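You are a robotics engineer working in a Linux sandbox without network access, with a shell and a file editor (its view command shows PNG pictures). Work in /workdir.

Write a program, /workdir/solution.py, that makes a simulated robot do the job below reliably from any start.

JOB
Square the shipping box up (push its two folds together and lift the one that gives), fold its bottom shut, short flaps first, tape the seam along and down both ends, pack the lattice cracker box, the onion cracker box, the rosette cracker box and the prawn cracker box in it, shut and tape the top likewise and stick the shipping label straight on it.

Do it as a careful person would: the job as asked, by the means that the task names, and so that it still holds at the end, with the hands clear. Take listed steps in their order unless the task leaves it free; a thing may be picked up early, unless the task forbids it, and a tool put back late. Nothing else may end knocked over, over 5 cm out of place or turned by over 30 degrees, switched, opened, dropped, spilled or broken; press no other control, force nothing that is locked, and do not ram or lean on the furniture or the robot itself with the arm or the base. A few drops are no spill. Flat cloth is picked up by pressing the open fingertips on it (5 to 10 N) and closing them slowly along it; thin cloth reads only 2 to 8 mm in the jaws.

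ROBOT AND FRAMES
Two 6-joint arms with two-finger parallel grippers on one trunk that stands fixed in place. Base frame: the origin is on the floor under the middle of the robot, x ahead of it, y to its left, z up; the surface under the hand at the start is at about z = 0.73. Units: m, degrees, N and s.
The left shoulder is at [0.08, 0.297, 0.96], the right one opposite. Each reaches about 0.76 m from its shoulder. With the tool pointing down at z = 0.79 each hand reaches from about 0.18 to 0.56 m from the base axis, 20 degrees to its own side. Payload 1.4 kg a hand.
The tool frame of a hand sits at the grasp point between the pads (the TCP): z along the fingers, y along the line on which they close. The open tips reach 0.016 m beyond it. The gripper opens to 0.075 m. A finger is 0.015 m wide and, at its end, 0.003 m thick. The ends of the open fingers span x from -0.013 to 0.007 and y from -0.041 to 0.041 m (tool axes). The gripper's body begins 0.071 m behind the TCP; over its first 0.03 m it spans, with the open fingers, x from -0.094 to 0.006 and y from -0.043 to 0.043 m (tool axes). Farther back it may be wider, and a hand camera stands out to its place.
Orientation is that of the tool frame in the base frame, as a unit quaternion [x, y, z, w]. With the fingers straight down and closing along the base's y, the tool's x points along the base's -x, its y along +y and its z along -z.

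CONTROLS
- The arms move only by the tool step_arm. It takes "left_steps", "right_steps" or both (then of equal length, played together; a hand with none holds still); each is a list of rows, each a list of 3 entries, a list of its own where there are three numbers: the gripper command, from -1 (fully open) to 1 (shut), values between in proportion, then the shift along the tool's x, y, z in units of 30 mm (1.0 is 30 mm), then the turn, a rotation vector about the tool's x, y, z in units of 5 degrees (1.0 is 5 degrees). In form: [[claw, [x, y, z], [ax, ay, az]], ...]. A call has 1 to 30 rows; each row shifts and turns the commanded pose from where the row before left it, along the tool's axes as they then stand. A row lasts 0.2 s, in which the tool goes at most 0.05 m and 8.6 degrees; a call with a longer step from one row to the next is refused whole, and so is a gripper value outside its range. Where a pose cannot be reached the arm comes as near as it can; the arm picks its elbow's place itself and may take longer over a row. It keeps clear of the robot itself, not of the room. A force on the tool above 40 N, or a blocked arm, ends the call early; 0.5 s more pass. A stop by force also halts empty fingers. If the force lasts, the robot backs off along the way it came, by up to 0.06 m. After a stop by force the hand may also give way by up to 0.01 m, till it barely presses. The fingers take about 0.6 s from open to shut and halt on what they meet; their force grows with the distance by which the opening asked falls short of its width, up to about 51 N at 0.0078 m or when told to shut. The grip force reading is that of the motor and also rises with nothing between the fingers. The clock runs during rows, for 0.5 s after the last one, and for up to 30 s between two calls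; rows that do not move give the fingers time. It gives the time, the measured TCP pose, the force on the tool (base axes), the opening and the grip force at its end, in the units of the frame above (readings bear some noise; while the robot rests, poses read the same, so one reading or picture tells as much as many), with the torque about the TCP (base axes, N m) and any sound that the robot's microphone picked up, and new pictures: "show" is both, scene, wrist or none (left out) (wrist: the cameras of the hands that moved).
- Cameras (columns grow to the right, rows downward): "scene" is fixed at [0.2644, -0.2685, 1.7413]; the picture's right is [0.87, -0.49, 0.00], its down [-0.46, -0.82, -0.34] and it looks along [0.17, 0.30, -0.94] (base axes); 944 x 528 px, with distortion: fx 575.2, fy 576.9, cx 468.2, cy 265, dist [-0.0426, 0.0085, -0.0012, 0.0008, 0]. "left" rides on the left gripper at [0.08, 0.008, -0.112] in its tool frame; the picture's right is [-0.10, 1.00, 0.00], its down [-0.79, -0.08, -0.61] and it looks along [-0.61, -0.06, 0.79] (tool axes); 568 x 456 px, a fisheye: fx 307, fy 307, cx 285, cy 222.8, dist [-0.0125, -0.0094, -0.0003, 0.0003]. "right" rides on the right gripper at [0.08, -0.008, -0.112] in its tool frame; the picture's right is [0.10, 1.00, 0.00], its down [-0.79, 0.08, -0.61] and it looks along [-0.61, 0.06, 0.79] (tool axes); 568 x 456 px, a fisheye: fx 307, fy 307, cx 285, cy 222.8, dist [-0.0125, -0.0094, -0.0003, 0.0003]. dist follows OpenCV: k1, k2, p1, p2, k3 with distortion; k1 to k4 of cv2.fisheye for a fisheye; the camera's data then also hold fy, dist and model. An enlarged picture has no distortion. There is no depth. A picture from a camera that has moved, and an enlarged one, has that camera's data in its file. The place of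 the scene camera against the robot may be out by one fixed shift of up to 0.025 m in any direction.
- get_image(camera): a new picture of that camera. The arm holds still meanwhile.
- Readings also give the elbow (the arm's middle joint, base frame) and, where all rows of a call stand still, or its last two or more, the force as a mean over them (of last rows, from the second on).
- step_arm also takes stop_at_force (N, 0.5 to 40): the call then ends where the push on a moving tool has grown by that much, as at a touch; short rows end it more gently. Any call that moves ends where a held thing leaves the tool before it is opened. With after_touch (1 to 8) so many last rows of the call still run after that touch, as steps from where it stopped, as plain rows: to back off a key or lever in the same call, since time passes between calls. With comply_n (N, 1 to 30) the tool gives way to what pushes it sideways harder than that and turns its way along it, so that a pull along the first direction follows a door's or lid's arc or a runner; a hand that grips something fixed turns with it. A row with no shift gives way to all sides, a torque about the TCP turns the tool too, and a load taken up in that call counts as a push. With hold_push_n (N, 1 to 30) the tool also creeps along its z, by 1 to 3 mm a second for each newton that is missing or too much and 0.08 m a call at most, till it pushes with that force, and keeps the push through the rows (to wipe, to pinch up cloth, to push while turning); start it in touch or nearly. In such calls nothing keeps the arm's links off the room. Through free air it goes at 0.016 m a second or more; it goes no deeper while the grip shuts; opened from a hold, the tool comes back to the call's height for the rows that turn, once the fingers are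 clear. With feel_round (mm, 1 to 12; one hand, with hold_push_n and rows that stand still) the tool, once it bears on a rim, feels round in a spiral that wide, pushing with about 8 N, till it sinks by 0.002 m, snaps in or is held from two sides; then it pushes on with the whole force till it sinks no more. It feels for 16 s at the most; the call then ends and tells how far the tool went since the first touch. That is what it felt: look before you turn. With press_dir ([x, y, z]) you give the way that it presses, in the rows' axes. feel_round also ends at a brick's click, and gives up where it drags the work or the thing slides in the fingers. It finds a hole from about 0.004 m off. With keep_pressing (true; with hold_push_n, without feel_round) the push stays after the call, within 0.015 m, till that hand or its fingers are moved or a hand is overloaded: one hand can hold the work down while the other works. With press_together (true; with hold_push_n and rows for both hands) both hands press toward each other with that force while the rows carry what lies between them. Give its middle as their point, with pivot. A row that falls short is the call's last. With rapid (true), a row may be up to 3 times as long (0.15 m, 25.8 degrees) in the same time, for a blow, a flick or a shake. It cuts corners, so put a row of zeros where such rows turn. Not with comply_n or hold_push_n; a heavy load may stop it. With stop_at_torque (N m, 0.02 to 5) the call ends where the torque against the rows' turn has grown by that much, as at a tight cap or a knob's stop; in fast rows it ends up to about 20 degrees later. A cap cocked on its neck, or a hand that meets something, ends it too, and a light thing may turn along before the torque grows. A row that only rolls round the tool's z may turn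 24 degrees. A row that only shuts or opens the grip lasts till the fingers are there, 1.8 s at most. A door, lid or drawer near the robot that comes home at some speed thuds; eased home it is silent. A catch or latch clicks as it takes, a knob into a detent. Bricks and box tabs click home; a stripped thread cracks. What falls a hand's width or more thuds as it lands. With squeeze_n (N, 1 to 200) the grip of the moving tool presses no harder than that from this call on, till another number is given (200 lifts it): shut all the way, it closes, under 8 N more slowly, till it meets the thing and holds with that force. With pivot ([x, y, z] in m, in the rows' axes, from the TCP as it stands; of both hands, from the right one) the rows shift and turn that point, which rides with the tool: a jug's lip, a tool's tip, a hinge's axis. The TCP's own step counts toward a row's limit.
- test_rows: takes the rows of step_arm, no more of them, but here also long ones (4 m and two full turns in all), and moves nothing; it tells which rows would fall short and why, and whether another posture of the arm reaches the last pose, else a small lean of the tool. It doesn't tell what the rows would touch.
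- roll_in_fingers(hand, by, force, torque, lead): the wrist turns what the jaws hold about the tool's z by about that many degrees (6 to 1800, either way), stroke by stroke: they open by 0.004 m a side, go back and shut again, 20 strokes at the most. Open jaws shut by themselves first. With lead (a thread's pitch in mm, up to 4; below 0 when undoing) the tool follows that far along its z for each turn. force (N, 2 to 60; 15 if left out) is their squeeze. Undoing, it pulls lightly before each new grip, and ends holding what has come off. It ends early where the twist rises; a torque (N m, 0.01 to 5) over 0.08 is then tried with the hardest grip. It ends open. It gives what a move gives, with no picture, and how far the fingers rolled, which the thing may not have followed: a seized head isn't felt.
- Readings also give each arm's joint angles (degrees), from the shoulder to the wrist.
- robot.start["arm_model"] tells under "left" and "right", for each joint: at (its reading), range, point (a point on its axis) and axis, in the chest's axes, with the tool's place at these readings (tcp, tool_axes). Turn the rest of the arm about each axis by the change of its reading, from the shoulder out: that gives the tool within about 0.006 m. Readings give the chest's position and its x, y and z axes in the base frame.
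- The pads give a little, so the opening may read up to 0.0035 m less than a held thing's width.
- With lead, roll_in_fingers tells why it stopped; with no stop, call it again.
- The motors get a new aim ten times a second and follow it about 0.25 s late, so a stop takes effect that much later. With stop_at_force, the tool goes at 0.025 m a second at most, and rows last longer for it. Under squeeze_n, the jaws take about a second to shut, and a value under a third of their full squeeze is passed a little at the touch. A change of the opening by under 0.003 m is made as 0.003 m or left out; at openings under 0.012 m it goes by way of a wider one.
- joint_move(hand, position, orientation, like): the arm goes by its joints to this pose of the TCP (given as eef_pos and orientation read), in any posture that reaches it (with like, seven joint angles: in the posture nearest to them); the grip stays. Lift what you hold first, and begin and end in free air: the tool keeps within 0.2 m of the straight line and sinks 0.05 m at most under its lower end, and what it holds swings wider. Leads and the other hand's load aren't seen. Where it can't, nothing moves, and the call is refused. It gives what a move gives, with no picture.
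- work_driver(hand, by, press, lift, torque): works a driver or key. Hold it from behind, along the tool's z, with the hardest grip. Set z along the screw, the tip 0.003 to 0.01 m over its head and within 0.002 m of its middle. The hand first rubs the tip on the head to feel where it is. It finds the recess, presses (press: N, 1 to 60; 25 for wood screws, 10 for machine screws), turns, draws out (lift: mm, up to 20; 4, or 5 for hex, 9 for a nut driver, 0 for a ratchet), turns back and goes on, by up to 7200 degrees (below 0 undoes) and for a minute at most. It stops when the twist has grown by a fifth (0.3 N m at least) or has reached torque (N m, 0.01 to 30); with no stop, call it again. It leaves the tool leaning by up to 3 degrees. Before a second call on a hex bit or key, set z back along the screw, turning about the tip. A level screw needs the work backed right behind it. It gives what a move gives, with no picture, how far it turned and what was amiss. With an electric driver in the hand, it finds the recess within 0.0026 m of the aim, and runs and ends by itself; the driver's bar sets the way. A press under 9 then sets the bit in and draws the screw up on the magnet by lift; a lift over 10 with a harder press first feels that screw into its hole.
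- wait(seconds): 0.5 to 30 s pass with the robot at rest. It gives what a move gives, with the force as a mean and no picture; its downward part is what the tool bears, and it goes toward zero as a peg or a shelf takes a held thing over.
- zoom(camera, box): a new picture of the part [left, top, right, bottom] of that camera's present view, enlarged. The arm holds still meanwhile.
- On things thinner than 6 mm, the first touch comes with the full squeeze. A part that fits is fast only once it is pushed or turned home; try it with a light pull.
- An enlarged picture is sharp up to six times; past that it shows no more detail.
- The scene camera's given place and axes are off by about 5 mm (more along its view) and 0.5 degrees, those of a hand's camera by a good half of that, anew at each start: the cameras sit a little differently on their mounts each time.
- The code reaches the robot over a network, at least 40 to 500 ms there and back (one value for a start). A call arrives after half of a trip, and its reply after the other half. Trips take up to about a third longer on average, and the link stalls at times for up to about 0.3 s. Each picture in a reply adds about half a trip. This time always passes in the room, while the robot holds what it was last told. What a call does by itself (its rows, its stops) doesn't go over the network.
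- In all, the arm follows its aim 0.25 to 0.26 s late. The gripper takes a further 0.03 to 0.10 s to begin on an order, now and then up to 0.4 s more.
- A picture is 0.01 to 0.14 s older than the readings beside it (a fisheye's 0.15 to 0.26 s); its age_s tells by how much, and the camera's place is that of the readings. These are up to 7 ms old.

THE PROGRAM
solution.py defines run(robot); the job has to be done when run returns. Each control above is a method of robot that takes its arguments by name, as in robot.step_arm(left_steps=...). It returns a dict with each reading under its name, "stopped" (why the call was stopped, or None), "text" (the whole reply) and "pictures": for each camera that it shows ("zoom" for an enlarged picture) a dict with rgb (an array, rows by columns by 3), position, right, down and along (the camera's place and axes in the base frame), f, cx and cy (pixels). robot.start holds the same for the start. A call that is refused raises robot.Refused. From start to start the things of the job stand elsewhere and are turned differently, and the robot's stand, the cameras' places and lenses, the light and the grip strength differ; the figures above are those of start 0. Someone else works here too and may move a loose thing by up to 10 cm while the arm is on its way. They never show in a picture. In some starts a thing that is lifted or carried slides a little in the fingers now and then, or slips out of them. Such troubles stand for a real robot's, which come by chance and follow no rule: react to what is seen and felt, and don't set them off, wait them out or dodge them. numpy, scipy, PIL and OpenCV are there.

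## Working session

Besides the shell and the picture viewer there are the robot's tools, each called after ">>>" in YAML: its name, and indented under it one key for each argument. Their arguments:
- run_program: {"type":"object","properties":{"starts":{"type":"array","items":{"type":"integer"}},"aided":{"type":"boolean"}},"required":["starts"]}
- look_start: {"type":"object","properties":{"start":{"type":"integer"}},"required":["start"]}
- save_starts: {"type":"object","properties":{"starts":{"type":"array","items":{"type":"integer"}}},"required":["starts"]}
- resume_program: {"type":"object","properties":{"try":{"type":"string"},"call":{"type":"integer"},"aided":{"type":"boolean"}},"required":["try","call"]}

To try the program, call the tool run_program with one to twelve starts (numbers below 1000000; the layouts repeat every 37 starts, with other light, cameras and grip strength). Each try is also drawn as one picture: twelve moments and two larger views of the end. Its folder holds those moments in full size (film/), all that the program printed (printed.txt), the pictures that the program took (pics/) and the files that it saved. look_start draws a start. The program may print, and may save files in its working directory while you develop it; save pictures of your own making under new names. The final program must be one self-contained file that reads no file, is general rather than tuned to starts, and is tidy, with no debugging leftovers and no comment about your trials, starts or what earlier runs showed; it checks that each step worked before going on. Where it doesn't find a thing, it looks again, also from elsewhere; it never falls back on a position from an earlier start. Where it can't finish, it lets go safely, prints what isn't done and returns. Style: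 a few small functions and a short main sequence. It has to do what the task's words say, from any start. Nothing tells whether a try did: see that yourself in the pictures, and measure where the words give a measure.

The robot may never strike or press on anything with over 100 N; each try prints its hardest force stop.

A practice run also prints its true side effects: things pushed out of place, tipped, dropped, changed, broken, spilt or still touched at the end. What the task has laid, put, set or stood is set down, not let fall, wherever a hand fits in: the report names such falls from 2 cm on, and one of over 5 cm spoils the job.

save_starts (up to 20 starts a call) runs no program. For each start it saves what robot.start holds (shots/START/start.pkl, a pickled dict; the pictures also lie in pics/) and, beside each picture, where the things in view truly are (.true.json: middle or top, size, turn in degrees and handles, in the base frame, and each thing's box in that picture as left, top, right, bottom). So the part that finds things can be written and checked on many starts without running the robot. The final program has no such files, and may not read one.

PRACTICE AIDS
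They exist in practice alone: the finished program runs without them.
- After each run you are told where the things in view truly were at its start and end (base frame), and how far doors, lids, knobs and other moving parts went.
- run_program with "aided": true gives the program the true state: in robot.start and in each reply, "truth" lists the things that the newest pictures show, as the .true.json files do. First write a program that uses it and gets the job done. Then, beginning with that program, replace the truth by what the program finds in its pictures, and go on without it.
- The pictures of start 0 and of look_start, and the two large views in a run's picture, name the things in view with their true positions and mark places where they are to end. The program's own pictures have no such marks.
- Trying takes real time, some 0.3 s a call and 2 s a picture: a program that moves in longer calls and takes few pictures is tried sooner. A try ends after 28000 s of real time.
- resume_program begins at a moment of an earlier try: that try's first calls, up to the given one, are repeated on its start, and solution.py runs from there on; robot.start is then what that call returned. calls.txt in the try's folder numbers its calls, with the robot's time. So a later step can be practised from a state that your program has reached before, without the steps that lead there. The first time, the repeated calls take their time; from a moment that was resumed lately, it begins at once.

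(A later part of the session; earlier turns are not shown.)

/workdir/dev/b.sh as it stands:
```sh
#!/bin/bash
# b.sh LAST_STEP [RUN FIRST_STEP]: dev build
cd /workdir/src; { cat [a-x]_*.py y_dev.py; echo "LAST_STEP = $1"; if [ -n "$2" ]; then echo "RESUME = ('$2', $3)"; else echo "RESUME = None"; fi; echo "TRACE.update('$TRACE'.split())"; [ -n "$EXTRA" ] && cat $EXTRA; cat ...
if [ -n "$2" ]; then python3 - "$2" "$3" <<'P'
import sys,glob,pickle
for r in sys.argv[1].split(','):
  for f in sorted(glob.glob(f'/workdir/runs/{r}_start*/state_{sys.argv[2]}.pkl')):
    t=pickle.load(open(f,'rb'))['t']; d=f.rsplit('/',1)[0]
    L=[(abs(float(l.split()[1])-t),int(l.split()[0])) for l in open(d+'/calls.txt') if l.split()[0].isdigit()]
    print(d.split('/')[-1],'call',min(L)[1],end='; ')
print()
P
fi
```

```bash
cd /workdir; cat src/g_fold.py src/h_tape.py
```

```text
# ---------------------------------------------------------------- folding

BEFORE_PUSH = level((-0.005, -0.018, -4), 0)


def short_flap_station(box, first):
    """The short flaps are folded beginning with the arm first."""
    second = box.rig.other(first)
    goals = [(second, flap_grip(second.side, -1)), (first, end_grip(first.side))] + [(box.rig.left, end_grip(1, angle)) for angle in (0, 58)]
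    for arm in box.rig.arms:
        goals += [(arm, on_short_flap(arm.side, 0)), (arm, (on_short_flap(arm.side, 60), 4 * arm.side * X - 6 * Z))]
    goals += [(arm, (on_short_flap(arm.side, 165), -4 * arm.side * X)) for arm in box.rig.arms if arm.side > 0 or arm is first]
    z = STANDING if first.side < 0 else UPRIGHT
    return Station(box.scene, z, (0.45, -0.08, -85), range(-21, 22, 7), goals)


def bend_short_flap(box, arm, aside):
    """Bends a short flap far down into the box, so that it springs back to level; returns whether it did.

    The push is made aside, by the wall that is held, since it would otherwise shear the box and jam the flap.
    """
    rig, (other, wall, _), side = box.rig, box.grip, arm.side
    B, e, this = box.wall(wall), side * X, np.arange(4) == (LEFT if side > 0 else RIGHT)
    held = inverse(B) @ other.pose

    def on(angle):
        return on_short_flap(side, angle, aside)

    def push(angle, tries):
        force = np.interp(angle, (0, 20, 60, 80), (1, 4, 4, 2)) * spin(1, side * angle) @ e
        rig.settle({arm: (on(angle), force), other: (held, -force * X)}, B, tries, slack=0.025)

    def bent(angle):
        return dict(upper=np.where(this, angle, box.upper))

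    def look(angle, or_else, unlikely=()):
        vars(box).update(bent(angle), shear=89, T=B)
        box.look(0.012, 5, np.where(this, 15, 4), [or_else], unlikely)

    box.scene.transit(arm, B @ shifted(on(0), -(0.035 + 0.12 * toward(box.shear)[0]) * e), 0.062)
    rig.go({arm: shifted(on(0), -0.02 * e)}, B, speed=0.012)
    for angle in (0, 12, 22, 32):
        push(angle, 2)
    look(28, dict(bent(13), shear=107, T=B @ skew(107, -wall)))
    if box.shear > 99 and box.empty:
        rig.go({arm: shifted(on(0), -0.07 * e), other: held}, B, speed=0.015)
        box.shear, box.T = 72, B @ skew(72, -wall)
        return False
    for angle, tries in ((45, 3), (60, 1), (80, 1)):
        push(angle, tries)
    rig.go({arm: [on(110), (on(140), -2 * e), (on(166), -4 * e)], other: [held, (held, 2 * e), (held, 4 * e)]}, B, speed=0.012)
    for _ in range(5):
        deep = shifted(on(166), (inverse(B) @ other.pose - held)[:3, 3] * [1, 1, 0])
        if (inverse(B) @ arm.pose - deep)[:3, 3] @ e < 0.002:
            break
        rig.go({arm: (deep, -4 * e), other: (held, 4 * e)}, B, 1, 0.03)
    rig.go({arm: [on(140), on(110), on(80), on(50), shifted(on(30), -0.03 * e + 0.025 * Z)], other: held}, B, speed=0.02)
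    look(90, bent(150), [bent(15), bent(45)])
    box.upper = np.minimum(box.upper, 90)
    return box.upper[this] > 70


def fold_short_flap(box, arm, asides):
    check(any(bend_short_flap(box, arm, aside) for aside in asides), "a short flap would not stay down")


def trap_short_flap(box):
    """Holds the right flap down on the load while the far flap swings over it."""
    rig, (left, right), B = box.rig, box.rig.arms, box.T
    held = inverse(B) @ left.pose @ inverse(end_grip(1))
    box.scene.transit(right, B @ shifted(holding_short_flap(0), 0.04 * X), 0)
    for angle in (0, 15, 30, 45, 60, 80, 97):
        rig.settle({right: holding_short_flap(angle), left: held @ end_grip(1)}, B)
    for angle in (20, 40, 60):
        rig.settle({right: holding_short_flap(97), left: held @ end_grip(1, angle)}, B)
    rig.go({right: [holding_short_flap(80), holding_short_flap(50), shifted(holding_short_flap(30), (0.05, 0, 0.01))]}, B, speed=0.015)
    box.upper[[RIGHT, FAR]] = 86, 58


def fold_short_flaps(box):
    """Each short flap is pushed against a hold on the long flap that keeps the box square."""
    empty = box.empty
    first, second = box.rig.arms[::-1] if empty else box.rig.arms
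    box.take(second, -1, lambda angle: flap_grip(second.side, -1, angle))
    goal = short_flap_station(box, first).best()[0]
    box.scene.watch(first, goal)
    box.carry(goal @ skew(box.shear, 1))
    box.look()
    if empty:
        square(box)
    fold_short_flap(box, first, (-0.029, -0.034, -0.038) if empty else (-0.022,) * 3)
    box.take(first, 1, lambda angle: end_grip(first.side, angle))
    box.leave(second)
    if empty:
        fold_short_flap(box, second, (0, 0, 0))
        box.take(second, 1, lambda angle: end_grip(1, angle))
        box.leave(first)
        held = box.rig.left.pose @ inverse(end_grip(1, box.upper[FAR]))
        for angle in (20, 40, 60):
            box.rig.settle({second: end_grip(1, angle)}, held)
        box.upper[FAR] = 58
    else:
        trap_short_flap(box)
    box.look()
    check(box.upper[[LEFT, RIGHT]].min() > 75 and box.upper[FAR] > 40, "the short flaps are not under the far flap")
    box.hold(box.rig.left, 1)


def taping_station(box, z):
    left, right = box.rig.arms
    gunner = holding(copy.copy(right), "gun", TAPING_GRIP)
    goals = [(left, BEFORE_PUSH @ end_grip(1, 58)), (left, end_grip(1, 28)), (right, BEFORE_PUSH @ on_near_flap(0)),
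             (right, (on_near_flap(90), -11 * Z)), (left, on_far_flap(15, 0.06)), (left, (on_far_flap(88, 0.044), -10 * Z)),
             (left, (on_lid(0), -14 * Z))]
    goals += [(gunner, (rolling(x, height, tilt) @ TAPING_GRIP, np.array(force))) for x, height, tilt, force in (
        (0.145, -0.055, LEAD, (0, 0, 0)), (0.145, 0.03, LEAD, (0, 0, 0)), (0, 0.012, 0, (0, 0, -7)), (-0.09, 0.012, 50, (0, 0, -5)),
        (-0.15, -0.055, 50, (0, 0, 0)), (-0.125, -0.055, 32, (4, 0, 0)))]
    goals += [] if z == STANDING else [(left, laying(1)[:, None]), (right, on_label(0.025, 0))]
    return Station(box.scene, z, (0.47, -0.12, -40), range(-24, 19, 6), goals)


def lift_off(box, arm, away):
    """Takes a pressing hand off the lid: first its force, then straight up, then away."""
    T = inverse(box.T) @ arm.pose
    box.rig.go({arm: [T, raised(T, 0.03), shifted(T, away)]}, box.T, speed=0.015)


def press_seam(box, stages):
    """Brings the left hand's two fingers down on the long flaps; a stage is the far flap's angle and the jaws' width."""
    rig, left, B = box.rig, box.rig.left, box.T
    box.scene.transit(left, B @ raised(on_far_flap(*stages[0]), 0.045), stages[0][1])
    for angle, width in (*stages, (80, 0.044)):
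        left.jaws = width
        rig.settle({left: on_far_flap(angle, width)}, B, slack=0.027)
    rig.settle({left: (on_far_flap(88, 0.044), -10 * Z)}, B, learn=0.5, touching=[left])
    box.upper = np.full(4, 90.)


def fold_long_flaps(box):
    """Turns the box by its far flap, folds the near flap, which pushes the box on a little, and ends pressing on both."""
    scene, rig, (left, right) = box.scene, box.rig, box.rig.arms
    goal = taping_station(box, STANDING if box.empty else UPRIGHT).best()[0]
    scene.watch(right, goal)
    box.carry(goal @ BEFORE_PUSH, 0.003)
    box.look()
    B = box.T
    held = inverse(B) @ left.pose @ inverse(end_grip(1, 58))
    scene.transit(right, B @ shifted(on_near_flap(0), -0.035 * Y), 0.06)
    for near, far in ((0, 58), (15, 58), (30, 58), (42, 45), (56, 28), (72, 28), (88, 28)):
        force = min(7, near / 2) * spin(0, -near) @ Y
        rig.settle({right: (on_near_flap(near), force), left: (held @ end_grip(1, far), -0.8 * force[1] * Y)}, B, 4, 0.004, slack=0.03)
    rig.settle({right: (on_near_flap(90), -11 * Z)}, B, learn=0.7, touching=[right])
    box.leave(left)
    box.upper[[NEAR, FAR]] = 88, 27
    box.look(bend=(2, 2, 8, 8))
    check(box.upper[NEAR] > 70, "the near flap did not go down")
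    press_seam(box, ((15, 0.06), (32, 0.06), (48, 0.05), (64, 0.044)))
    lift_off(box, right, (0, -0.06, 0.07))
    box.look(bend=(1, 1, 8, 8))
    check(box.upper.min() > 80, "the long flaps are not held down")


# ---------------------------------------------------------------- taping

class Strip:
    """One strip of tape, rolled up the right end, along the seam and down the left end.

    x and z are where the roller is, with heights counted from the lid as the roller feels it, and y is where it finds the seam.
    """

    def __init__(self, box):
        self.box, self.rig, self.B, (self.left, self.right) = box, box.rig, box.T, box.rig.arms
        lean = np.clip(difference(TAPING_GRIP, self.right.grip)[1], -3, 3)
        self.grip = pose(ROLLER, spin(1, lean)) @ pose(-ROLLER) @ self.right.grip
        self.x = self.y = self.z = 0.

    def roll(self, x, z, tilt, push=(0, 0, 0), y=0., learn=0.5, speed=0.015, lid=None):
        """Moves the roller, and the left hand if it has a goal on the lid."""
        goals = {self.right: (rolling(x, z, tilt, self.y + y) @ self.grip, np.array(push)), **({self.left: lid} if lid else {})}
        self.rig.go(goals, self.B, learn, touching=[arm for arm in goals if goals[arm][1].any()], speed=speed)
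        self.x, _, self.z = place(inverse(self.B) @ self.right.pose, self.right.tip) - LID * Z

    def hover(self, x, z, tilt, y=0.):
        self.rig.settle({self.right: rolling(x, z, tilt, self.y + y) @ self.grip}, self.B, 4, 0.004, 0.7, 0.015)

    def lay(self, way, push, lid=None):
        """Rolls along a way until the tape is heard to run; if it is not, the roller is off the seam and tries either side."""
        self.rig.heard = ""
        for y in (0, 0.011, -0.011, 0.02, -0.02):
            for x, z, tilt in way + way[-1:] * (1 + (y != 0)):
                self.roll(x, z, tilt, push, y, lid=lid)
                if "rip" in self.rig.heard:
                    self.y += 0.8 * y
                    return
        raise Trouble("the tape does not run")

    def up_right_end(self):
        self.hover(0.085, 0.025, LEAD, -0.055)
        self.roll(0.085, 0.008, LEAD, -4 * Z, -0.055, speed=0.006)
        self.B = raised(self.B, self.z - 0.012)
        self.roll(0.1, 0.03, LEAD, y=-0.04)
        self.hover(0.14, 0.02, LEAD)
        self.hover(0.14, -0.048, LEAD)
        self.lay([(0.122, -0.054, LEAD), (0.122, -0.04, LEAD)], -4.5 * X)
        self.roll(0.122, -0.027, LEAD, -4.5 * X)
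        if self.z < -0.02:
            self.lay([(0.122, -0.008, LEAD)], -4.5 * X)
        edge = self.x
        self.roll(edge + 0.016, -0.01, LEAD)
        self.roll(edge + 0.016, 0.024, LEAD)
        self.hover(edge - 0.019, 0.02, LEAD)
        self.lay([(edge - 0.019, 0.012, 0)], -7 * Z)

    def along_seam(self):
        """The left hand gives up the seam once the tape holds it, and then keeps the box from sliding."""
        box, rig, left = self.box, self.rig, self.left
        for x in (0.072, 0.045, 0.015):
            self.lay([(x, 0.012, 0)], -7 * Z)
        lift_off(box, left, (-0.04, 0.08, 0.06))
        box.scene.transit(left, box.T @ backed(on_lid(0.04), 0.03), 0)
        for x, tilt in ((-0.015, 15), (-0.045, 32), (-0.075, 48)):
            self.lay([(x, 0.012, tilt)], -7 * Z)
        rig.settle({left: on_lid(0.025)}, box.T)
        rig.go({left: (on_lid(0.002), -14 * Z)}, box.T, 0.5, touching=[left], speed=0.008)
        self.roll(-0.09, 0.012, 50, -6 * Z)
        self.B = raised(self.B, self.z - 0.012)
        for x in np.arange(-0.1, -0.16, -0.01):
            self.roll(x, 0.012, 50, -6 * Z, learn=0.2)
            if self.z < 0.004:
                break
        self.hover(self.x - 0.008, -0.012, 50)

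    def down_left_end(self):
        """Ends by tipping the gun until its blade parts the tape."""
        lid = (on_lid(0.002), -14 * Z - 3 * X)
        self.roll(self.x + 0.012, -0.012, 50, 4.5 * X, lid=lid)
        for z in (-0.031, -0.049):
            if self.z > z + 0.011:
                self.lay([(self.x, z, 50)], 4.5 * X, lid)
        for tilt in (42, 33, 25):
            if "snap" not in self.rig.heard.split("rip")[-1]:
                self.roll(self.x, -0.05, tilt, 4 * X)
        self.roll(self.x - 0.035, -0.05, 35, lid=(on_lid(0.002), -8 * Z))


def take_gun(scene):
    """Takes the gun up for taping, unless it still sits well in the hand."""
    right = scene.rig.right
    for _ in range(8):
        if "gun" not in scene.at and still_held(scene, right, "gun"):
            if regard_gun(scene) and apart(right.grip, TAPING_GRIP) < 0.035:
                return
            put(scene, right, "gun", scene.aside["gun"])
        elif readiness(scene, "gun")[1] < 3:
            clear_away(scene, "gun")
        else:
            take(scene, right, "gun", GUN_GRIP)
    raise Trouble("the tape gun could not be taken up")


def tape(box):
    """Lays a strip on the seam that the left hand holds shut, and returns whether it is whole."""
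    scene, rig, (left, right) = box.scene, box.rig, box.rig.arms
    scene.transit(right, box.T @ rolling(0.1, 0.06, LEAD, -0.05) @ TAPING_GRIP, speed=0.025)
    if right.width < 0.012 or not regard_gun(scene):
        return False
    strip = Strip(box)
    whole = succeeds(strip.up_right_end) and succeeds(strip.along_seam) and succeeds(strip.down_left_end)
    T = shifted(inverse(box.T) @ right.pose, 0.015 * np.sign(strip.x) * (strip.z < 0) * X)
    rig.go({right: [T, raised(T, 0.05 - strip.z)]}, box.T, speed=0.015)
    lift_off(box, left, (-0.03, 0.03, 0.05))
    scene.watch(left, box.T)
    return whole


def tape_seam(box):
    scene, right, sprung = box.scene, box.rig.right, dict(upper=np.array([90, 90, 53, 53.]))
    for attempt in range(5):
        take_gun(scene)
        if attempt:
            scene.transit(right, box.T @ rolling(0.16, 0.1, LEAD, -0.05) @ TAPING_GRIP, speed=0.025)
            box.look(0.03, 1, 3, [sprung])
            press_seam(box, ((45, 0.072), (64, 0.053)))
            box.look(bend=(1, 1, 8, 8))
        if tape(box):
            put(scene, right, "gun", scene.aside["gun"])
            scene.watch(right, box.T)
            box.look(0.03, 1, 3, unlikely=[sprung])
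            if box.upper.min() > 80:
                return
    raise Trouble("the tape does not hold the seam")
```

```bash
cd /workdir; cat src/d_scene.py src/i_flip.py src/j_pack.py src/k_label.py src/x_main.py
```

```text
# ---------------------------------------------------------------- what is where

class Scene:
    """The cameras' calibration and the frames of the things on the table."""

    def __init__(self, rig):
        self.rig, self.at, self.home, self.tone, self.box = rig, {}, {}, {}, None
        self.form, self.aside = dict(THINGS), {}
        self.eye, self.eye_spread = camera_pose(rig.robot.start["pictures"]["scene"]), (0.5, 0.012)

    def blocks(self, *but):
        """The room that the things and the two walls beside the table take; until they are known, all but the nearest room."""
        if not self.at:
            return [(pose(R=spin(2, heading)) @ pose((distance + 0.1, 0, 1)), np.array([0.1, 1.5, 1]))
                    for heading, distance in ((-45, 0.62), (0, 0.62), (45, 0.6), (90, 0.45))] + [(pose((0.5, 0, TABLE)), np.array([1, 1, 0.085]))]
        blocks = [(T @ pose(self.form[name][2]), np.array(self.form[name][3]))
                  for name, T in self.at.items() if name not in but + ("table",)]
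        walls = [((0, 0.72, 0.5), (1.5, 0.1, 1)), ((0.48, 0, 0.5), (0.1, 1.5, 1))] * ("walls" not in but)
        blocks += self.box.blocks() if self.box and "box" not in but else []
        return blocks + [(self.at["table"] @ pose(p), np.array(half)) for p, half in walls]

    def room(self, frames, outline, but=(), overhang=0.03):
        """Scores frames of a thing by how far its outline is from other things, the trunk and the table's edge."""
        P = place(frames, outline) * [1, 1, 0] + 0.75 * Z
        gap = overhang - block_gap(P, 0, (self.at["table"], TABLE_TOP))
        for block in self.blocks(*but) + [(raised(TRUNK[0], -0.07), TRUNK[1])]:
            gap = np.minimum(gap, block_gap(P, 0, block))
        return 500 * gap.min(-1)

    def views(self, target):
        """Pictures from the scene camera and from each hand whose camera faces the target."""
        arms = [arm for arm in self.rig.arms if unit(place(inverse(arm.pose @ arm.mount), target))[2] > 0.6]
        return [self.view(arm) for arm in [None] + arms]

    def transit(self, arm, goal, width=None, but=(), **options):
        self.rig.transit(arm, goal, self.blocks(*but), width, **options)

    def view(self, arm=None, spread=(0.6, 0.0025)):
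        """A new picture from a hand's camera or, with no arm, from the scene camera."""
        name = arm.name if arm else "scene"
        picture = self.rig.robot.get_image(camera=name)["pictures"][name]
        view = View(picture, arm.pose @ arm.mount if arm else self.eye, spread if arm else self.eye_spread, self.tone.get(name, 0.))
        for each in self.rig.arms:
            view.hide_arm(each, each is arm)
        return view

    def balance(self, name, views):
        """Takes the tone of the bare table as a camera's zero."""
        tones = []
        for view in views:
            uv = view.pixels(place(inverse(view.T), grid(np.arange(0.36, 0.62, 0.005), np.arange(-0.5, 0.2, 0.005), [TABLE])))
            u, v = uv[((uv > 0) & (uv < view.size)).all(1)].astype(int).T
            tones += list(view.tones[v, u][view.free[v, u] > 0.5])
        tones = np.array([t for t in tones if t[1] - t[0] > 0.05])
        check(len(tones) > 100, "the %s camera does not show the table" % name)
        self.tone[name] = np.median(tones[tones[:, 2] > np.percentile(tones[:, 2], 90) - 0.3], 0)
        for view in views:
            view.tones -= self.tone[name]

    def everywhere(self, name):
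        """The spots on the table at which a thing may lie."""
        if name == "leaflet":
            spots = grid(np.arange(-0.05, 0.19, 0.015), np.arange(-0.3, 0.3, 0.015), range(-25, 26, 5))
        else:
            step, turn, most = dict(flat=(0.025, 10, 180), gun=(0.018, 9, 180), label=(0.014, 15, 75)).get(name, (0.014, 24, 180))
            spots = grid(np.arange(-0.38, 0.3, step), np.arange(-0.6, 0.6, step), range(-most, most, turn))
        return np.c_[place(self.at["table"], spots * [1, 1, 0])[:, :2], spots[:, 2] + heading_of(self.at["table"])]

    def candidates(self, name, form, views, spots):
        """Fits one form of a thing at the spots where it seems to be."""
        (faces, colours), z, middle, half = form
        others, fits = self.blocks(name, "walls"), []
        for spot in itertools.islice(search([view.without(others) for view in views], (faces, colours), z, spots), 4):
            T = level(spot, z) @ pose(middle)
            seeing = [view.without([(B, size) for B, size in others if length((B - view.T)[:3, 3]) < length((T - view.T)[:3, 3])])
                      for view in views]
            seeing.sort(key=lambda view: -view.shows(place(T, grid(*[(-1, 0, 1)] * 3) * half)) / (0.6 + length((T - view.T)[:3, 3])))
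            fit = Fit(lambda x: moved(level(x, z), faces), colours, spot, (0.02, 0.02, 15), seeing[:5], max(0.012, max(half) / 6), 0.008)
            fits.append((fit.share * (fit.covariance[2, 2] < 2.5 ** 2), fit.x, form))
            if len(fits) > (name in CRACKERS) and max(share for share, _, _ in fits) > 0.7:
                break
        return fits

    def find(self, name, views, spots=None):
        """Looks for a thing at the spots, or all over the table, and notes its frame if it shows well enough.

        A thing that has been in a hand may lie on another of its faces.
        """
        forms = [THINGS[name]] + FALLEN.get(name, []) * (name in self.aside)
        fits = [fit for form in forms for fit in self.candidates(name, form, views, self.everywhere(name) if spots is None else spots)]
        share, spot, form = max(fits, key=lambda fit: fit[0] + 0.04 * (fit[2] is self.form[name]))
        if share < 0.5:
            return False
        self.at[name], self.form[name] = level(spot, form[1]), form
        if name == "flat" and self.slit_shade(views, 1) > self.slit_shade(views, -1):
            self.at[name] = level(spot + [0, 0, 180], form[1])
        return True

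    def recheck(self, name):
        """Looks at a thing again before it is touched, and returns how far it is from where it was."""
        before = self.at[name]
        views = self.views(before[:3, 3])
        near = grid(*[np.linspace(-1, 1, 5)] * 3) * [0.015, 0.015, 8] + spot_of(before)
        around = grid(*[np.arange(-0.13, 0.13, 0.013)] * 2, range(-180, 180, 12)) + spot_of(before)
        self.find(name, views, near) or self.find(name, views, around) or self.seek(name)
        return apart(self.at[name], before)

    def slit_shade(self, views, side):
        """How dark it is where the flat box's upper flaps would part; that is nearer to the fold that stays down."""
        shade = 0
        for view in views:
            lines = grid(np.arange(0.018, 0.043, 0.002) * side, np.r_[-0.12:-0.06:0.01, 0.07:0.13:0.01], [0.002])
            u, v = np.clip(view.pixels(place(inverse(view.T) @ self.at["flat"], lines)), 0, view.size - 1).astype(int).T
            light, seen = view.tones[v, u, 2].reshape(13, -1), (view.free[v, u] > 0.5).reshape(13, -1).all(0)
            shade += ((light.max(0) - light.min(0)) * seen).sum()
        return shade

    def whole(self, names):
        """A model of the named things as they stand."""
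        return model(*[(moved(self.at[n], faces[None]), colour) for n in names for faces, colour in zip(*THINGS[n][0])])

    def refine(self, views):
        """Fits all known things to the views at once; the first view is the scene camera's, which is corrected too."""
        names = list(self.at)
        fit = Fit(lambda x: np.vstack([moved(level(spot, THINGS[n][1]), THINGS[n][0][0]) for n, spot in zip(names, x.reshape(-1, 3))]),
                  self.whole(names)[1], np.concatenate([spot_of(self.at[n]) for n in names]), (0.02, 0.02, 5) * len(names), views, 0)
        self.at = {n: level(spot, THINGS[n][1]) for n, spot in zip(names, fit.x.reshape(-1, 3))}
        self.eye = views[0].T = nudged(views[0].T, fit.nudges[0])

    def postures(self, arm, count, targets, liked=()):
        """Unlike poses of a hand from which its camera shows the targets, and from some of them the liked points."""
        share = RANDOM.uniform(size=(6, 6000))
        R = down(arm.side * (45 - 135 * share[0]), 65 * share[1]) @ spin(2, 220 * share[2] - 110)
        T = pose(np.c_[0.15 + 0.4 * share[3], arm.side * (0.55 * share[4] - 0.1), 0.88 + 0.14 * share[5]], R)
        rays = unit(place(inverse(T @ arm.mount), np.array([*targets, *liked])))
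        seen = (rays[..., 2] > 0.72) & (rays[..., 1] < 0.2)
        T = T[(arm.margin(T) > 10) & seen[:, :len(targets)].all(1) & (seen.all(1) | (RANDOM.uniform(size=len(T)) < 0.03))]
        T = T[arm.clearance(T, self.blocks(), OPEN, self.rig.other(arm).spheres(), 0.8) > 0.04]
        check(len(T), "the %s hand has no room to look" % arm.name)
        q, chosen = arm.ik(T), [0]
        while len(chosen) < count:
            chosen.append(length(q[:, None] - q[chosen]).min(1).argmax())
        return T[sorted(set(chosen), key=lambda i: q[i, 5])]

    def calibrate(self, shots, names, rounds):
        """Finds the joints' offsets and the cameras' seats from hand pictures of these things, which it shifts to suit."""
        faces, colours = self.whole(names)
        spread = np.r_[([2] * 5 + [3] + [0.3] * 3 + [0.003] * 3) * 2, 0.03, 0.03, 3]
        z = np.r_[np.concatenate([np.r_[arm.offset, arm.seat] for arm in self.rig.arms]), 0, 0, 0] / spread

        def predicted(z, arm, q):
            own = (z * spread)[12 * (arm.side < 0):][:12]
            return inverse(level((z * spread)[24:], 0)) @ arm.fk(q + own[:6]) @ arm.camera @ nudged(pose(), own[6:])

        for reach, start in rounds:
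            sights = []
            for arm, q, view in shots:
                view.T, view.spread = predicted(z, arm, q), np.repeat(start, 3)
                fit = Fit(lambda x: faces, colours, [], [], [view], reach, 0.02)
                weight = np.linalg.cholesky(np.linalg.inv(fit.covariance + np.diag(np.repeat((0.35, 0.0015), 3) ** 2))).T
                sights += [(arm, q, nudged(view.T, fit.nudges[0]), weight)] * bool(fit.share > 0.55)
            z = least_squares(lambda z: np.concatenate([z] + [w @ difference(predicted(z, arm, q), T) for arm, q, T, w in sights]),
                              z, loss="soft_l1", f_scale=1.5, max_nfev=10).x
        world = level((z * spread)[24:], 0)
        self.eye, self.at = world @ self.eye, {name: world @ T for name, T in self.at.items()}
        for arm, q, view in shots:
            view.T, view.spread = world @ predicted(z, arm, q), np.repeat((0.6, 0.0025), 3)
        for arm, own in zip(self.rig.arms, (z * spread)[:24].reshape(2, 12)):
            check(sum(sight[0] is arm for sight in sights) > 1, "the %s camera does not show the things" % arm.name)
            change, arm.offset, arm.seat = own[:6] - arm.offset, own[:6], own[6:]
            arm.q, arm.aim = arm.q + change, arm.fk(arm.ik(arm.aim) + change)

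    def park(self, arm):
        """Folds an arm up out of the way."""
        self.transit(arm, arm.fk(np.array([5 if arm.side > 0 else -65, -35, 110, 65, 90, 0])))

    def watch(self, arm, T):
        """Takes a hand aside, to where its camera overlooks the work in frame T."""
        x, y, z, pitch = grid((0.31, 0.27, 0.35, 0.22, 0.17), (0.38, 0.33, 0.28, 0.22, 0.16), (0.98, 1.03), (42, 32, 22)).T
        poses = pose(np.c_[x, T[1, 3] + y * arm.side, z], down(-arm.side * np.degrees(np.arctan2(y, T[0, 3] - x)), pitch))
        cost = 150 * np.maximum(0.34 - np.hypot(y, T[0, 3] - x), 0) + (42 - pitch) / 10
        self.transit(arm, arm.easiest(pose(), poses, self.blocks(), cost=cost)[0])

    def look_around(self):
        """Pictures from each hand in unlike postures, and one from the scene camera with the arms pieced out."""
        shots, overviews = [], []
        for arm in self.rig.arms:
            self.park(arm)
        for arm, far in zip(self.rig.arms, ((0.5, 0.2, TABLE), (0.3, -0.45, TABLE))):
            for i, T in enumerate(self.postures(arm, 7, [(0.43, -0.16, TABLE)], [far])):
                self.transit(arm, T)
                self.rig.grip(arm, OPEN, 1)
                shots.append((arm, arm.q, self.view(arm)))
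                overviews += [self.view()] if i % 2 == 0 else []
            self.balance(arm.name, [view for owner, _, view in shots if owner is arm])
            self.park(arm)
        overview = self.view()
        for view in overviews:
            overview.tones = np.where(overview.free[..., None] > 0, overview.tones, view.tones)
            overview.free = np.maximum(overview.free, view.free)
        self.balance("scene", [overview])
        return shots, overview

    def survey(self):
        """Finds everything, and calibrates the arms and cameras on the way."""
        shots, overview = self.look_around()
        views = [overview] + [view for _, _, view in shots]
        spots = grid(np.arange(0.3, 0.85, 0.02), np.arange(-0.55, 0.1, 0.02), range(-60, 20, 3))
        self.at["table"] = level(next(search(views, TABLE_RIM, TABLE, spots, 1, 400)), TABLE)
        self.at["flat"] = level(next(search(views, *THINGS["flat"][:2], self.everywhere("flat"), 1)), THINGS["flat"][1])
        self.calibrate(shots, ["flat"], ((0.05, (3, 0.015)), (0.02, (1.5, 0.007))))
        faces, colours = self.whole(["flat"])
        overview.T = nudged(overview.T, Fit(lambda x: faces, colours, [], [], [overview], 0.04).nudges[0])
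        spot = next(search(views, TABLE_RIM, TABLE, spots, 1, 400))
        self.at["table"] = level(Fit(lambda x: moved(level(x, TABLE), THINGS["table"][0][0]), ["table"], spot, (0.03, 0.03, 3), views, 0, 0.03).x, TABLE)
        missing = [name for name in list(THINGS)[1:] if not self.find(name, views)]
        self.refine(views)
        self.calibrate(shots, [name for name in self.at if name not in ("table", "leaflet")], ((0.008, (1, 0.005)),))
        overview.T = self.eye
        self.refine(views)
        self.eye_spread = (0.08, 0.001)
        for name in missing:
            self.find(name, views) or self.seek(name)
        self.home = dict(self.at)

    def seek(self, name, arm=None):
        """Looks for a thing again, from the scene camera and with the hands over one part of the table after another."""
        left, right = self.rig.arms
        parts = [(left, 0.4), (right, -0.4), (left, 0.1), (right, -0.1)]
        for arm, across in sorted(parts, key=lambda part: part[0] is not (arm or left)):
            if len(arm.held) == 0 and arm.jaws > 0.05:
                views = []
                for T in self.postures(arm, 2, [place(self.at["table"], (-0.2, across, 0))]):
                    self.rig.transit(arm, T, self.blocks(name))
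                    views.append(self.view(arm))
                self.park(arm)
                if self.find(name, views + [self.view()]):
                    return
        raise Trouble("the %s was not found" % name)


# ---------------------------------------------------------------- turning over

TURNED = pose((-0.024, 0, UPRIGHT - STANDING))
ON_END = pose((-0.03, 0, -0.017), spin(1, -90))


def turning_station(box):
    goals = [(arm, shifted(clamps(arm.side)[[0, 3, 7]], gap * arm.side * Y)) for arm in box.rig.arms for gap in (-0.015, 0.03)]
    return Station(box.scene, STANDING, (0.42, -0.12, -15), range(-18, 19, 6), goals, grid((-0.17, 0, 0.15), (-0.08, 0, 0.08), [0]))


def roll_over(box):
    """Lifts the box between two fingertips, rolls it over its right end and sets it down on its bottom."""
    scene, rig = box.scene, box.rig
    slide(box, turning_station(box), grid((-0.085, 0, 0.085), (-0.06, 0.06), [LID - 0.002]))
    ways = {}
    for arm in rig.arms:
        T = clamps(arm.side)
        score = [arm.ease(box.T, goal, scene.blocks("box"), 0, TABLE) for goal in ((T, -9 * arm.side * Y), shifted(T[[0, -1]], 0.03 * arm.side * Y))]
        ways[arm] = T[:, np.vstack(score).min(0).argmax()]

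    def hands(stage, gap=0., force=0.):
        return {arm: (shifted(way[stage], gap * arm.side * Y), -force * arm.side * Y) for arm, way in ways.items()}

    for _ in range(3):
        for arm, (T, _) in hands(0, 0.035).items():
            scene.transit(arm, box.T @ T, 0)
        if box.look(0.015, 1, 1) < 0.02:
            break
    rig.settle(hands(0, 0.015), box.T)
    rig.go(hands(0, 0, 3), box.T, 0.6, touching=rig.arms, speed=0.008)
    for stage in range(8):
        rig.go(hands(stage, 0, 9), box.T, 0.6, touching=rig.arms, speed=0.012, turn=5)
        if length(rig.left.pose[:3, 3] - rig.right.pose[:3, 3]) < 0.17:
            break
    rig.go(hands(stage), box.T, speed=0.01)
    rig.go(hands(stage, 0.035), box.T, speed=0.015)
    others = [dict(T=box.T, upper=box.upper, lower=box.lower), dict(T=box.T @ ON_END)]
    box.T, box.upper, box.lower = box.T @ TURNED, np.zeros(4), np.full(4, 90.)
    for arm in rig.arms:
        scene.watch(arm, box.T)
    box.look(0.03, 1, 2, others)


def turn_over(box):
    for _ in range(4):
        if box.empty:
            roll_over(box)
    check(not box.empty, "the box would not turn over")
    goal = packing_station(box).best()[0]
    way, blocks = np.array([blend(box.T, goal, share) for share in (0, 0.5, 1)]), box.scene.blocks("box")
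    arm, wall = max(itertools.product(box.rig.arms, (-1, 1)), key=lambda by: by[0].ease(way, flap_grip(by[0].side, by[1]), blocks).min())
    box.take(arm, wall, lambda angle: flap_grip(arm.side, wall, angle))
    box.carry(goal, 0.006 if box.T[2, 2] > 0.7 else 0.03)
    box.leave(arm)
    box.scene.watch(box.rig.right, goal)
    box.look(0.02, 1)


# ---------------------------------------------------------------- packing

SLOTS = ((1, -0.027), (-1, -0.027), (1, 0.011), (-1, 0.011))


def packing_station(box):
    left, right = box.rig.arms
    goals = [(right, flap_grip(-1, -1)), (right, raised(flap_grip(-1, -1), 0.03)), (left, in_box(0.045, 0, 0.178))]
    goals += [(left, in_box(0.058, 0.045 * side, z, 9 * side)) for side in (1, -1) for z in (-0.027, 0.08)]
    return Station(box.scene, UPRIGHT, (0.44, -0.02, -80), range(-14, 36, 7), goals)


def stow(box, name, side, z):
    """Lets the cracker box in the left hand down along a long wall at the right end; returns whether it got there."""
    scene, rig, left = box.scene, box.rig, box.rig.left

    def go(x, y, height, lean=0, tries=1, **options):
        rig.settle({left: in_box(x, side * y, height, side * lean)}, box.T, tries, **options)

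    for _ in range(3):
        scene.transit(left, box.T @ in_box(0.045, 0, 0.178), speed=0.025)
        if not still_held(scene, left, name):
            return False
        if box.look(0.015, 1, 3) < 0.02:
            break
    go(0.045, 0, 0.135, tries=2)
    go(0.058, 0, 0.13, tries=2, tolerance=0.003)
    go(0.058, 0.02, z + 0.075, 8, learn=0.3)
    go(0.058, 0.046, z + 0.05, 10, 2, slack=0.025)
    go(0.058, 0.044, z + 0.012, 8, 2, slack=0.025)
    go(0.058, 0.042, z - 0.003, 6, learn=0.3, speed=0.007)
    left.carry(None)
    rig.grip(left, 0.063)
    rig.go({left: [in_box(0.058, 0.04 * side, z + 0.04, 8 * side), in_box(0.055, 0.02 * side, 0.09), in_box(0.05, 0, 0.175)]}, box.T, speed=0.02)
    return True


def pack(box):
    scene, left, waiting = box.scene, box.rig.left, list(CRACKERS)
    for _ in range(20):
        grip, score, name = max(((*readiness(scene, name), name) for name in waiting), key=lambda choice: choice[1])
        if score < 1:
            clear_away(scene, min(waiting, key=lambda name: length((scene.at[name][:3, 3] - left.axis))))
        elif take(scene, left, name, grip) and stow(box, name, *SLOTS[-len(waiting)]):
            waiting.remove(name)
        if not waiting:
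            scene.watch(left, box.T)
            return box.look(0.015, 1, 3)
    raise Trouble("the %s cracker box could not be packed" % waiting[0])


# ---------------------------------------------------------------- the label

LABEL_Y = 0.027


def laying(roll):
    """The hand's poses that lay the hanging label on the box, and that back away from it."""
    return np.array([pose((x, LABEL_Y, 0.049 + z), flat_hand(pitch, roll)) for x, z, pitch in (
        (-0.03, 0.085, 72), (-0.032, 0.065, 74), (-0.043, 0.045, 78), (-0.052, 0.025, 80), (-0.056, 0.014, 80),
        (-0.085, 0.014, 80), (-0.1, 0.03, 72))])


def on_label(x, z):
    return tip_at((x, LABEL_Y, 0.049 + z), down(90, 40), STRAIGHT_EDGE)


def label_in(scene, T, reach):
    """Looks for the label about a frame; returns its spot in that frame, if it shows."""
    fit = Fit(lambda x: moved(T @ level(x, 0), sheet(0, 0, 0.057, 0.038)), ["label"], np.zeros(3), (reach, reach, 500 * reach),
              scene.views(T[:3, 3]), reach, 0.008)
    return fit.x if fit.share > 0.55 else None


def take_label(scene):
    """Pinches the end of the label that stands out from its feeder and peels it off; returns the hand's roll."""
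    rig, left = scene.rig, scene.rig.left
    for _ in range(4):
        pitch, roll = grid((72, 64), (1, -1)).T
        grips = pose((-0.057, 0, 0.004), flat_hand(pitch, roll))
        ease = [left.ease(scene.at["label"], T, scene.blocks("label"), 0.03) for T in (grips, shifted(grips, -0.05 * X), raised(grips, 0.1))]
        best = (np.minimum(np.min(ease, 0), 8) + roll).argmax()
        grip = grips[best]
        scene.transit(left, scene.at["label"] @ shifted(grip, (-0.05, 0, 0.01)), 0.03)
        if scene.recheck("label") > 0.02:
            continue
        L = scene.at["label"]
        rig.settle({left: shifted(grip, -0.04 * X)}, L, 3, 0.002)
        rig.settle({left: grip}, L, 3, 0.002)
        rig.grip(left, 0, 4, squeeze_n=200)
        rig.go({left: [shifted(grip, d) for d in ((0, 0, 0.01), (0.005, 0, 0.025), (0.01, 0, 0.05), (0, 0, 0.1))]}, L, 0.3, speed=0.006)
        left.carry([[0, 0, 0.06, 0.05]])
        return roll[best]
    raise Trouble("the label does not stay in place")


def stick_label(box):
    scene, rig, (left, right) = box.scene, box.rig, box.rig.arms
    scene.watch(right, box.T)
    way = laying(take_label(scene))
    for _ in range(3):
        scene.transit(left, box.T @ raised(way[0], 0.02), speed=0.02)
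        if box.look(0.015, 1, 1) < 0.02:
            break
    B = box.T
    left.carry(None)
    for T in way[:5]:
        rig.settle({left: T}, B, tolerance=0.003)
    scene.transit(right, B @ on_label(0.025, 0.05), 0.03)
    rig.settle({right: on_label(0.025, 0.02)}, B)
    rig.go({right: (on_label(0.025, 0), -8 * Z)}, B, 0.5, touching=[right], speed=0.008)
    rig.grip(left, 0.012)
    rig.go({left: list(way[5:])}, B, 0.3, speed=0.006)
    scene.park(left)
    for x in (0.04, 0, -0.04):
        rig.go({right: (on_label(x, 0), -7 * Z)}, B, 0.5, touching=[right], speed=0.008)
    rig.go({right: [right.pose, raised(right.pose, 0.05)]}, speed=0.015)
    scene.watch(right, B)
    box.look(0.015, 1, 1)
    spot = label_in(scene, box.T @ pose((0, LABEL_Y, LID)), 0.015)
    check(spot is not None and abs(spot[2]) < 8, "the label does not lie straight on the box")


# ---------------------------------------------------------------- the job

def make_room(box):
    """Moves the things that are in the way of the work, or that the left hand cannot reach."""
    scene, rig = box.scene, box.rig
    stations = [opening_station(box), standing_station(box), turning_station(box), packing_station(box)]
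    stations += [short_flap_station(box, arm) for arm in rig.arms] + [taping_station(box, z) for z in (STANDING, UPRIGHT)]
    if readiness(scene, "gun")[1] < 3:
        clear_away(scene, "gun")
    for station in stations:
        ideal, best = station.best(LOOSE)
        hindering = LOOSE if station.best()[1] < min(7, best - 2) else ()
        for name in sorted(hindering, key=lambda name: -length((scene.at[name] - ideal)[:3, 3])):
            others = tuple(other for other in hindering if other != name)
            hindering = others if station.best(others)[1] >= min(7, best - 2) else hindering
        for name in hindering:
            clear_away(scene, name)
    for name in CRACKERS:
        alone = copy.copy(scene)
        alone.at, alone.box = {key: T for key, T in scene.at.items() if key == name or key not in CRACKERS}, None
        if slanted(alone, rig.left, name, scene.at[name], CRACKER_GRIPS)[1].max() < 1:
            clear_away(scene, name)


def tidy_up(box):
    scene = box.scene
    scene.park(box.rig.left)
    for _ in range(3):
        if apart(scene.at["gun"], scene.home["gun"]) > 0.025:
            move(scene, "gun", scene.home["gun"][None], 0)
    scene.park(box.rig.right)


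STEPS = (make_room, unfold, stand_up, fold_short_flaps, fold_long_flaps, tape_seam, turn_over, pack,
         fold_short_flaps, fold_long_flaps, tape_seam, stick_label, tidy_up)


def run(robot):
    scene = Scene(Rig(robot))
    scene.survey()
    box = Box(scene, scene.at.pop("flat") @ LYING, 2)
    for step in STEPS:
        step(box)
```

```bash
cd /workdir; dev/b.sh 12 113 5; cat src/y_dev.py src/z_main.py
```

```text
113_start12 call 338; 113_start13 call 287; 113_start17 call 303; 113_start20 call 291; 113_start26 call 281; 113_start27 call 287; 113_start76 call 282; 
import builtins, pickle, time as _time, traceback, io, glob, re
np.set_printoptions(precision=3, suppress=True, linewidth=220)
_log = open("log.txt", "w")
def log(*a, **k):
    builtins.print(*a, **k, file=_log); _log.flush()
TRUTH = {}
def print(*a): log('\n', now(), *a, end='')
class Spy:
    def __init__(s, robot):
        s.r, s.start, s.Refused, s.t = robot, robot.start, robot.Refused, 0; s.note(robot.start); SPY[:] = [s]
    def note(s, r):
        for t in r.get("truth", []): TRUTH[t["name"]] = dict(t, when=s.r._n)
        s.t = r.get("time", s.t); s.last = r if "left_contact_force" in r else getattr(s, "last", None)
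        if r.get("stopped"): log(" STOP", s.r._n - 1, r["stopped"][8:(400 if "TEXT" in TRACE else 70)], end="")
        if r.get("heard") and not MUTE: log(" <%s>" % re.sub("[^a-z]+", " ", str(r["heard"])).strip()[:24], end="")
        for l in r["text"].split("\n"):
            if "out of reach" in l: log(" SHORT", s.r._n - 1, l[:1], l[l.find("("):][:90].replace("the ", ""), end="")
        return r
    def __getattr__(s, name):
        return lambda **k: s.note(getattr(s.r, name)(**k))
SPY = []
def now(): return "#%d" % (SPY[0].r._n - 1)
def fresh(name):
    t = TRUTH.get(name); return t if t and t["when"] >= SPY[0].r._n - 3 else None
def true_spot(name):
    if name == "flat":
        i = TRUTH.get("shipping box inside"); return i and np.r_[(np.array(i["top"]) + 0.08 * toward(i["yaw"]) + 0.045 * toward(i["yaw"] + 90))[:2], i["yaw"]]
    t = TRUTH.get(dict(label="shipping label", gun="red tape gun").get(name, name + " cracker box"))
    if not t: return None
    if name == "gun": return np.r_[(np.array(t["centre"]) + spin(2, t["yaw"]) @ [-0.0934, -0.017, 0])[:2], t["yaw"]]
    return np.r_[t["centre"][:2], t["yaw"] + 90 * (name == "label")]
def off(name, T):
    t = true_spot(name)
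    if t is None: return sp(T) if name != "leaflet" else ""
    d = spot_of(T) - t; return "%.0f,%.0f/%.0f" % (d[0] * 1000, d[1] * 1000, wrapped(d[2]))
def ints(v): return ",".join("-" if x is None else "%.0f" % x for x in v)
def sp(T): s = spot_of(T); return "(%.3f,%.3f,%.0f)" % tuple(s)
def true_box(empty=True):
    """true frame in the bottom-up convention (or top-up), shear, upper angles"""
    w = [t["now"] if n != "back" else 180 - t["now"] for n in ("left", "right", "back") for t in [fresh("shipping box %s wall" % n)] if t]
    sh = w[0] if w else 90; F = carton(sh); P, Q, ang = [], [], [None] * 4
    for k, n in enumerate(("left", "right", "front", "back")):
        t = fresh("shipping box %s wall" % n) or (n == "front" and fresh("shipping box"))
        if t: P.append(F[3 * k, 0]); Q.append(t["centre"])
        for j, end in ((1, "bottom"), (2, "top")):
            t = fresh("shipping box %s %s flap" % (n, end))
            if t:
                P.append(F[3 * k + j, 0] - F[3 * k + j, 2]); Q.append(t["pivot"])
                if (j == 1) == empty: ang[k if empty or k > 1 else 1 - k] = t["now"]
    if len(P) < 3 or np.linalg.svd(P - np.mean(P, 0))[1][1] < 0.01: return None, sh, ang
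    P, Q = np.array(P), np.array(Q); R = Rotation.align_vectors(Q - Q.mean(0), P - P.mean(0))[0].as_matrix()
    T = pose(Q.mean(0) - R @ P.mean(0), R)
    return (T, sh, ang) if empty else (T @ pose(R=spin(1, 180)), 180 - sh, ang)
def box_truth(box, ref=None):
    T, sh, ang = true_box(box.empty); out = "T%.0f[%s]" % (sh, ints(ang))
    if T is None: return out
    if ref is None: d = difference(box.T, T); return out + " e%s/%.0f" % (ints(d[3:] * 1000), d[2])
    D = inverse(ref) @ T; return out + " @%s/%s" % (ints(D[:3, 3] * 1000), ints(difference(D, pose())[:3])) + (" P%s th%.0f" % (" ".join(ints(place(inverse(T) @ a.pose, a.tip) * 1000) for a in box.rig.arms), np.degrees(np.arccos(T[2, 2]))) if "PTS" in TRACE else "")
TRACE = set(); _go = Rig.go
def go(s, goals, within=pose(), *a, **k):
    st = [f for f in traceback.extract_stack() if f.name not in ("go", "settle", "<listcomp>", "roll", "hover")][-1:]; st = [f for f in st if f.name in TRACE]
    if not st: return _go(s, goals, within, *a, **k)
    e = _go(s, goals, within, *a, **dict(k, show="scene")); out = ""
    for arm, way in goals.items():
        T = goal_in(within, way[-1] if isinstance(way, list) else way)[0]; R = within[:3, :3]
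        out += " %s%s f%s" % (arm.name[0], ints((place(arm.pose, arm.tip) - place(T, arm.tip)) @ R * 1000), ints(np.array(SPY[0].last[arm.name + "_contact_force"]) @ R))
    if len(s.right.held) > 2: out += gun_truth(s.right, within)
    log("\n ", now(), "L%d" % st[-1].lineno, out, box_truth(BOX[0], within), end=""); return e
def gun_truth(arm, B):
    t = fresh("red tape gun"); G = arm.pose @ inverse(arm.grip); out = " R%s" % ints(place(inverse(B) @ G, ROLLER) * 1000 - 1000 * LID * Z)
    if t and t["when"] == SPY[0].r._n:
        out += " G%s %s" % (ints((np.array(t["centre"]) - place(G, np.array([0.0934, 0.017, 0]))) @ B[:3, :3] * 1000), {k: v for k, v in t.items() if k not in ("name", "centre", "size", "when")} if "RAW" in TRACE else "")
    return out
Rig.go = go; BOX = []
class _P(pickle.Pickler):
    def persistent_id(s, o):
        if isinstance(o, Spy): return "robot"
        if isinstance(o, type) and globals().get(o.__name__) is o: return o.__name__
def _make(cls): return cls.__new__(cls)
def save(scene, tag):
    objs = dict(scene=scene, rig=scene.rig, left=scene.rig.left, right=scene.rig.right, box=scene.box)
    def enc(v):
        for k, o in objs.items():
            if o is not None and v is o: return "@" + k
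        return type(v)(map(enc, v)) if isinstance(v, (tuple, list)) else v
    n = SPY[0].r._n - 1
    pickle.dump(dict({k: {a: enc(v) for a, v in vars(o).items() if a != "robot"} for k, o in objs.items() if o}, t=SPY[0].t), open(f"state_{tag}.pkl", "wb"))
    log(f"\n== {tag} {STEPS[tag % 13].__name__} #{n} t={SPY[0].t:.0f}", end="")
def restore(robot, data):
    objs = {k: _make(c) for k, c in dict(scene=Scene, rig=Rig, left=Arm, right=Arm, box=Box).items() if k in data}
    def dec(v):
        return objs[v[1:]] if isinstance(v, str) and v[:1] == "@" else type(v)(map(dec, v)) if isinstance(v, (tuple, list)) else v
    for k, o in objs.items(): vars(o).update({a: dec(v) for a, v in data[k].items()})
    objs["scene"].form = {n: THINGS[n] if n == "gun" else f for n, f in objs["scene"].form.items()}
    objs["rig"].robot = Spy(robot); return objs["scene"]
_find = Scene.find
def find(s, name, views, spots=None):
    before = dict(s.at); ok = _find(s, name, views, spots); log("", name[:3], ok and off(name, s.at[name]), end=";"); FINDS.append(0)
    pickle.dump(dict(name=name, at=before, after=s.at.get(name), ok=ok, spots=None if spots is None else np.float16(spots), true=true_spot(name), views=dumped(views)), open("find_%s_%d.pkl" % (now()[1:], len(FINDS)), "wb"))
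    return ok
FINDS = []
def dumped(views): return [(v.T, v.spread, np.packbits(v.free > 0.5), v.tag) for v in views]
Scene.find = find
_Fit = Fit.__init__
def _init(s, *a, **k): _Fit(s, *a, **k); LAST[:] = [s]
LAST = []; Fit.__init__ = _init
_look = Box.look; _fit = Box.fit; SH = []
def fit(s, views, *a): r = _fit(s, views, *a); SH.append((r, views, LAST[0])); return r
def tcp_shifts(rig, fit):
    out = ""
    for v, n in zip(fit.views, fit.nudges):
        for a in rig.arms:
            if v.tag[1] == a.name: p = place(inverse(a.mount), 0 * X); out += " %s%s" % (a.name[0], ints((place(nudged(v.T, n), p) - place(v.T, p)) * 1000))
    return out
Box.fit = fit
def look(s, *a, **k):
    guess = copy.copy(s); name = traceback.extract_stack()[-2].name; ok = False; SH.clear()
    try: d = _look(s, *a, **k); ok = True; return d
    finally:
        log("\n", now(), name[:9], sp(s.T), "mv%.0f" % (length(s.T[:3, 3] - guess.T[:3, 3]) * 1000), "%.0f[%s]" % (s.shear, ints(s.upper)), "/".join("%.0f" % (100 * r[0]) for r in SH), box_truth(s) + tcp_shifts(s.rig, max(SH, key=lambda r: r[0])[2]), "" if ok else "FAILED", end="")
        pickle.dump(dict(T=guess.T, shear=guess.shear, upper=guess.upper, lower=guess.lower, a=a, k=k, truth={n: t for n in TRUTH for t in [fresh(n)] if t},
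                         views=dumped(SH[0][1])), open("look_%s.pkl" % now()[1:], "wb"))
Box.look = look
_view = Scene.view
def view(s, arm=None, *a, **k):
    v = _view(s, arm, *a, **k); name = arm.name if arm else "scene"; v.tag = (int(v.picture["rgb"][::7, ::7].sum()), name, s.tone.get(name, 0.)); return v
_send = Rig.send
def send(s, ways, options):
    stopped = _send(s, ways, options); row = int(re.search(r"row (\d+)", stopped).group(1)) - 1 if stopped and "row" in stopped else -1
    for arm, way in ways.items():
        d = difference(way[min(row, len(way) - 1)], arm.reading)
        if length(d[3:]) > 0.11 or stopped: log(" [%s gap%.0f/%.0f q%s f%.0f]" % (arm.name[0], length(d[3:]) * 1000, length(d[:3]), ints(arm.ik(way[min(row, len(way) - 1)]) - arm.ik(arm.reading)), length(np.array(SPY[0].last[arm.name + "_contact_force"]))), end="")
    return stopped
Rig.send = send
Scene.view = view
_best = Station.best
def best(s, *a, **k):
    T, score = _best(s, *a, **k)
    if traceback.extract_stack()[-2].name != "make_room": log(" spot", sp(T), "%.0f" % score, end="")
    return T, score
Station.best = best
_take, _put = take, put
def take(scene, arm, name, grip):
    log("\n", now(), "take", arm.name[0], name[:3], "%.0f" % slanted(scene, arm, name, scene.at[name], grip[None])[1][0], end=""); r = _take(scene, arm, name, grip); log(" w%.0f" % (arm.width * 1000), r, end=""); return r
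def put(scene, arm, name, T):
    log("\n", now(), "put", name[:3], sp(T), end=""); return _put(scene, arm, name, T)
_regard = regard_gun
def regard_gun(scene):
    r = _regard(scene); d = difference(scene.rig.right.grip, TAPING_GRIP); log(" inhand %.0f %s %.0f" % (d[1], ints(d[3:] * 1000), 100 * LAST[0].share), end=""); return r
_roll = Strip.roll
def roll(s, *a, **k):
    n = len(s.rig.heard); MUTE[:] = [1]; r = _roll(s, *a, **k); MUTE.clear(); h = "".join(w[0].upper() for w in re.findall("rip|snap|thud", s.rig.heard[n:]))
    y = place(inverse(s.B) @ s.right.pose, s.right.tip)[1]
    log(" %.0f,%.0f%s%s" % (s.x * 1000, s.z * 1000, "y%.0f" % (y * 1000) if abs(y) > 0.005 else "", h), end=""); return r
Strip.roll = roll; MUTE = []
_label_in = label_in
def label_in(scene, T, reach):
    r = _label_in(scene, T, reach); t = fresh("shipping label"); log("\n", now(), "label_in", r, "%.2f" % LAST[0].share, t and (ints(place(inverse(T), np.array(t["centre"])) * 1000), "%.0f" % wrapped(t["yaw"] + 90 - heading_of(T), 180)), end=""); return r

def run(robot):
    try:
        if RESUME:
            states = [pickle.load(open(f, "rb")) for r in RESUME[0].split(",") for f in glob.glob("/workdir/runs/%s_start*/state_%d.pkl" % (r, RESUME[1]))]
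            scene = restore(robot, min(states, key=lambda d: sum(length(d[h]["reading"][:3, 3] - robot.start[h + "_eef_pos"]) for h in ("left", "right")) + abs(d["t"] - robot.start["time"]) * 1e-4)); first = RESUME[1]
        else:
            scene = Scene(Rig(Spy(robot))); scene.survey(); log("\n", *[n[:3] + " " + off(n, T) + ";" for n, T in scene.at.items()], end="")
            Box(scene, scene.at.pop("flat") @ LYING, 2); first = 0
        BOX[:] = [scene.box]
        for i in range(first, LAST_STEP + 1):
            save(scene, i); STEPS[i](scene.box)
        save(scene, LAST_STEP + 1)
    except Exception as e:
        log("\n", now(), "EXC", repr(e), *["%s:%d" % (f.name, f.lineno) for f in traceback.extract_tb(e.__traceback__)[1:]]); scene.view()
    log()
```

```bash
cd /workdir; dev/b.sh 6 113 5; cp -r src /tmp/src_ctx18
```

```text
113_start12 call 338; 113_start13 call 287; 113_start17 call 303; 113_start20 call 291; 113_start26 call 281; 113_start27 call 287; 113_start76 call 282; 
```

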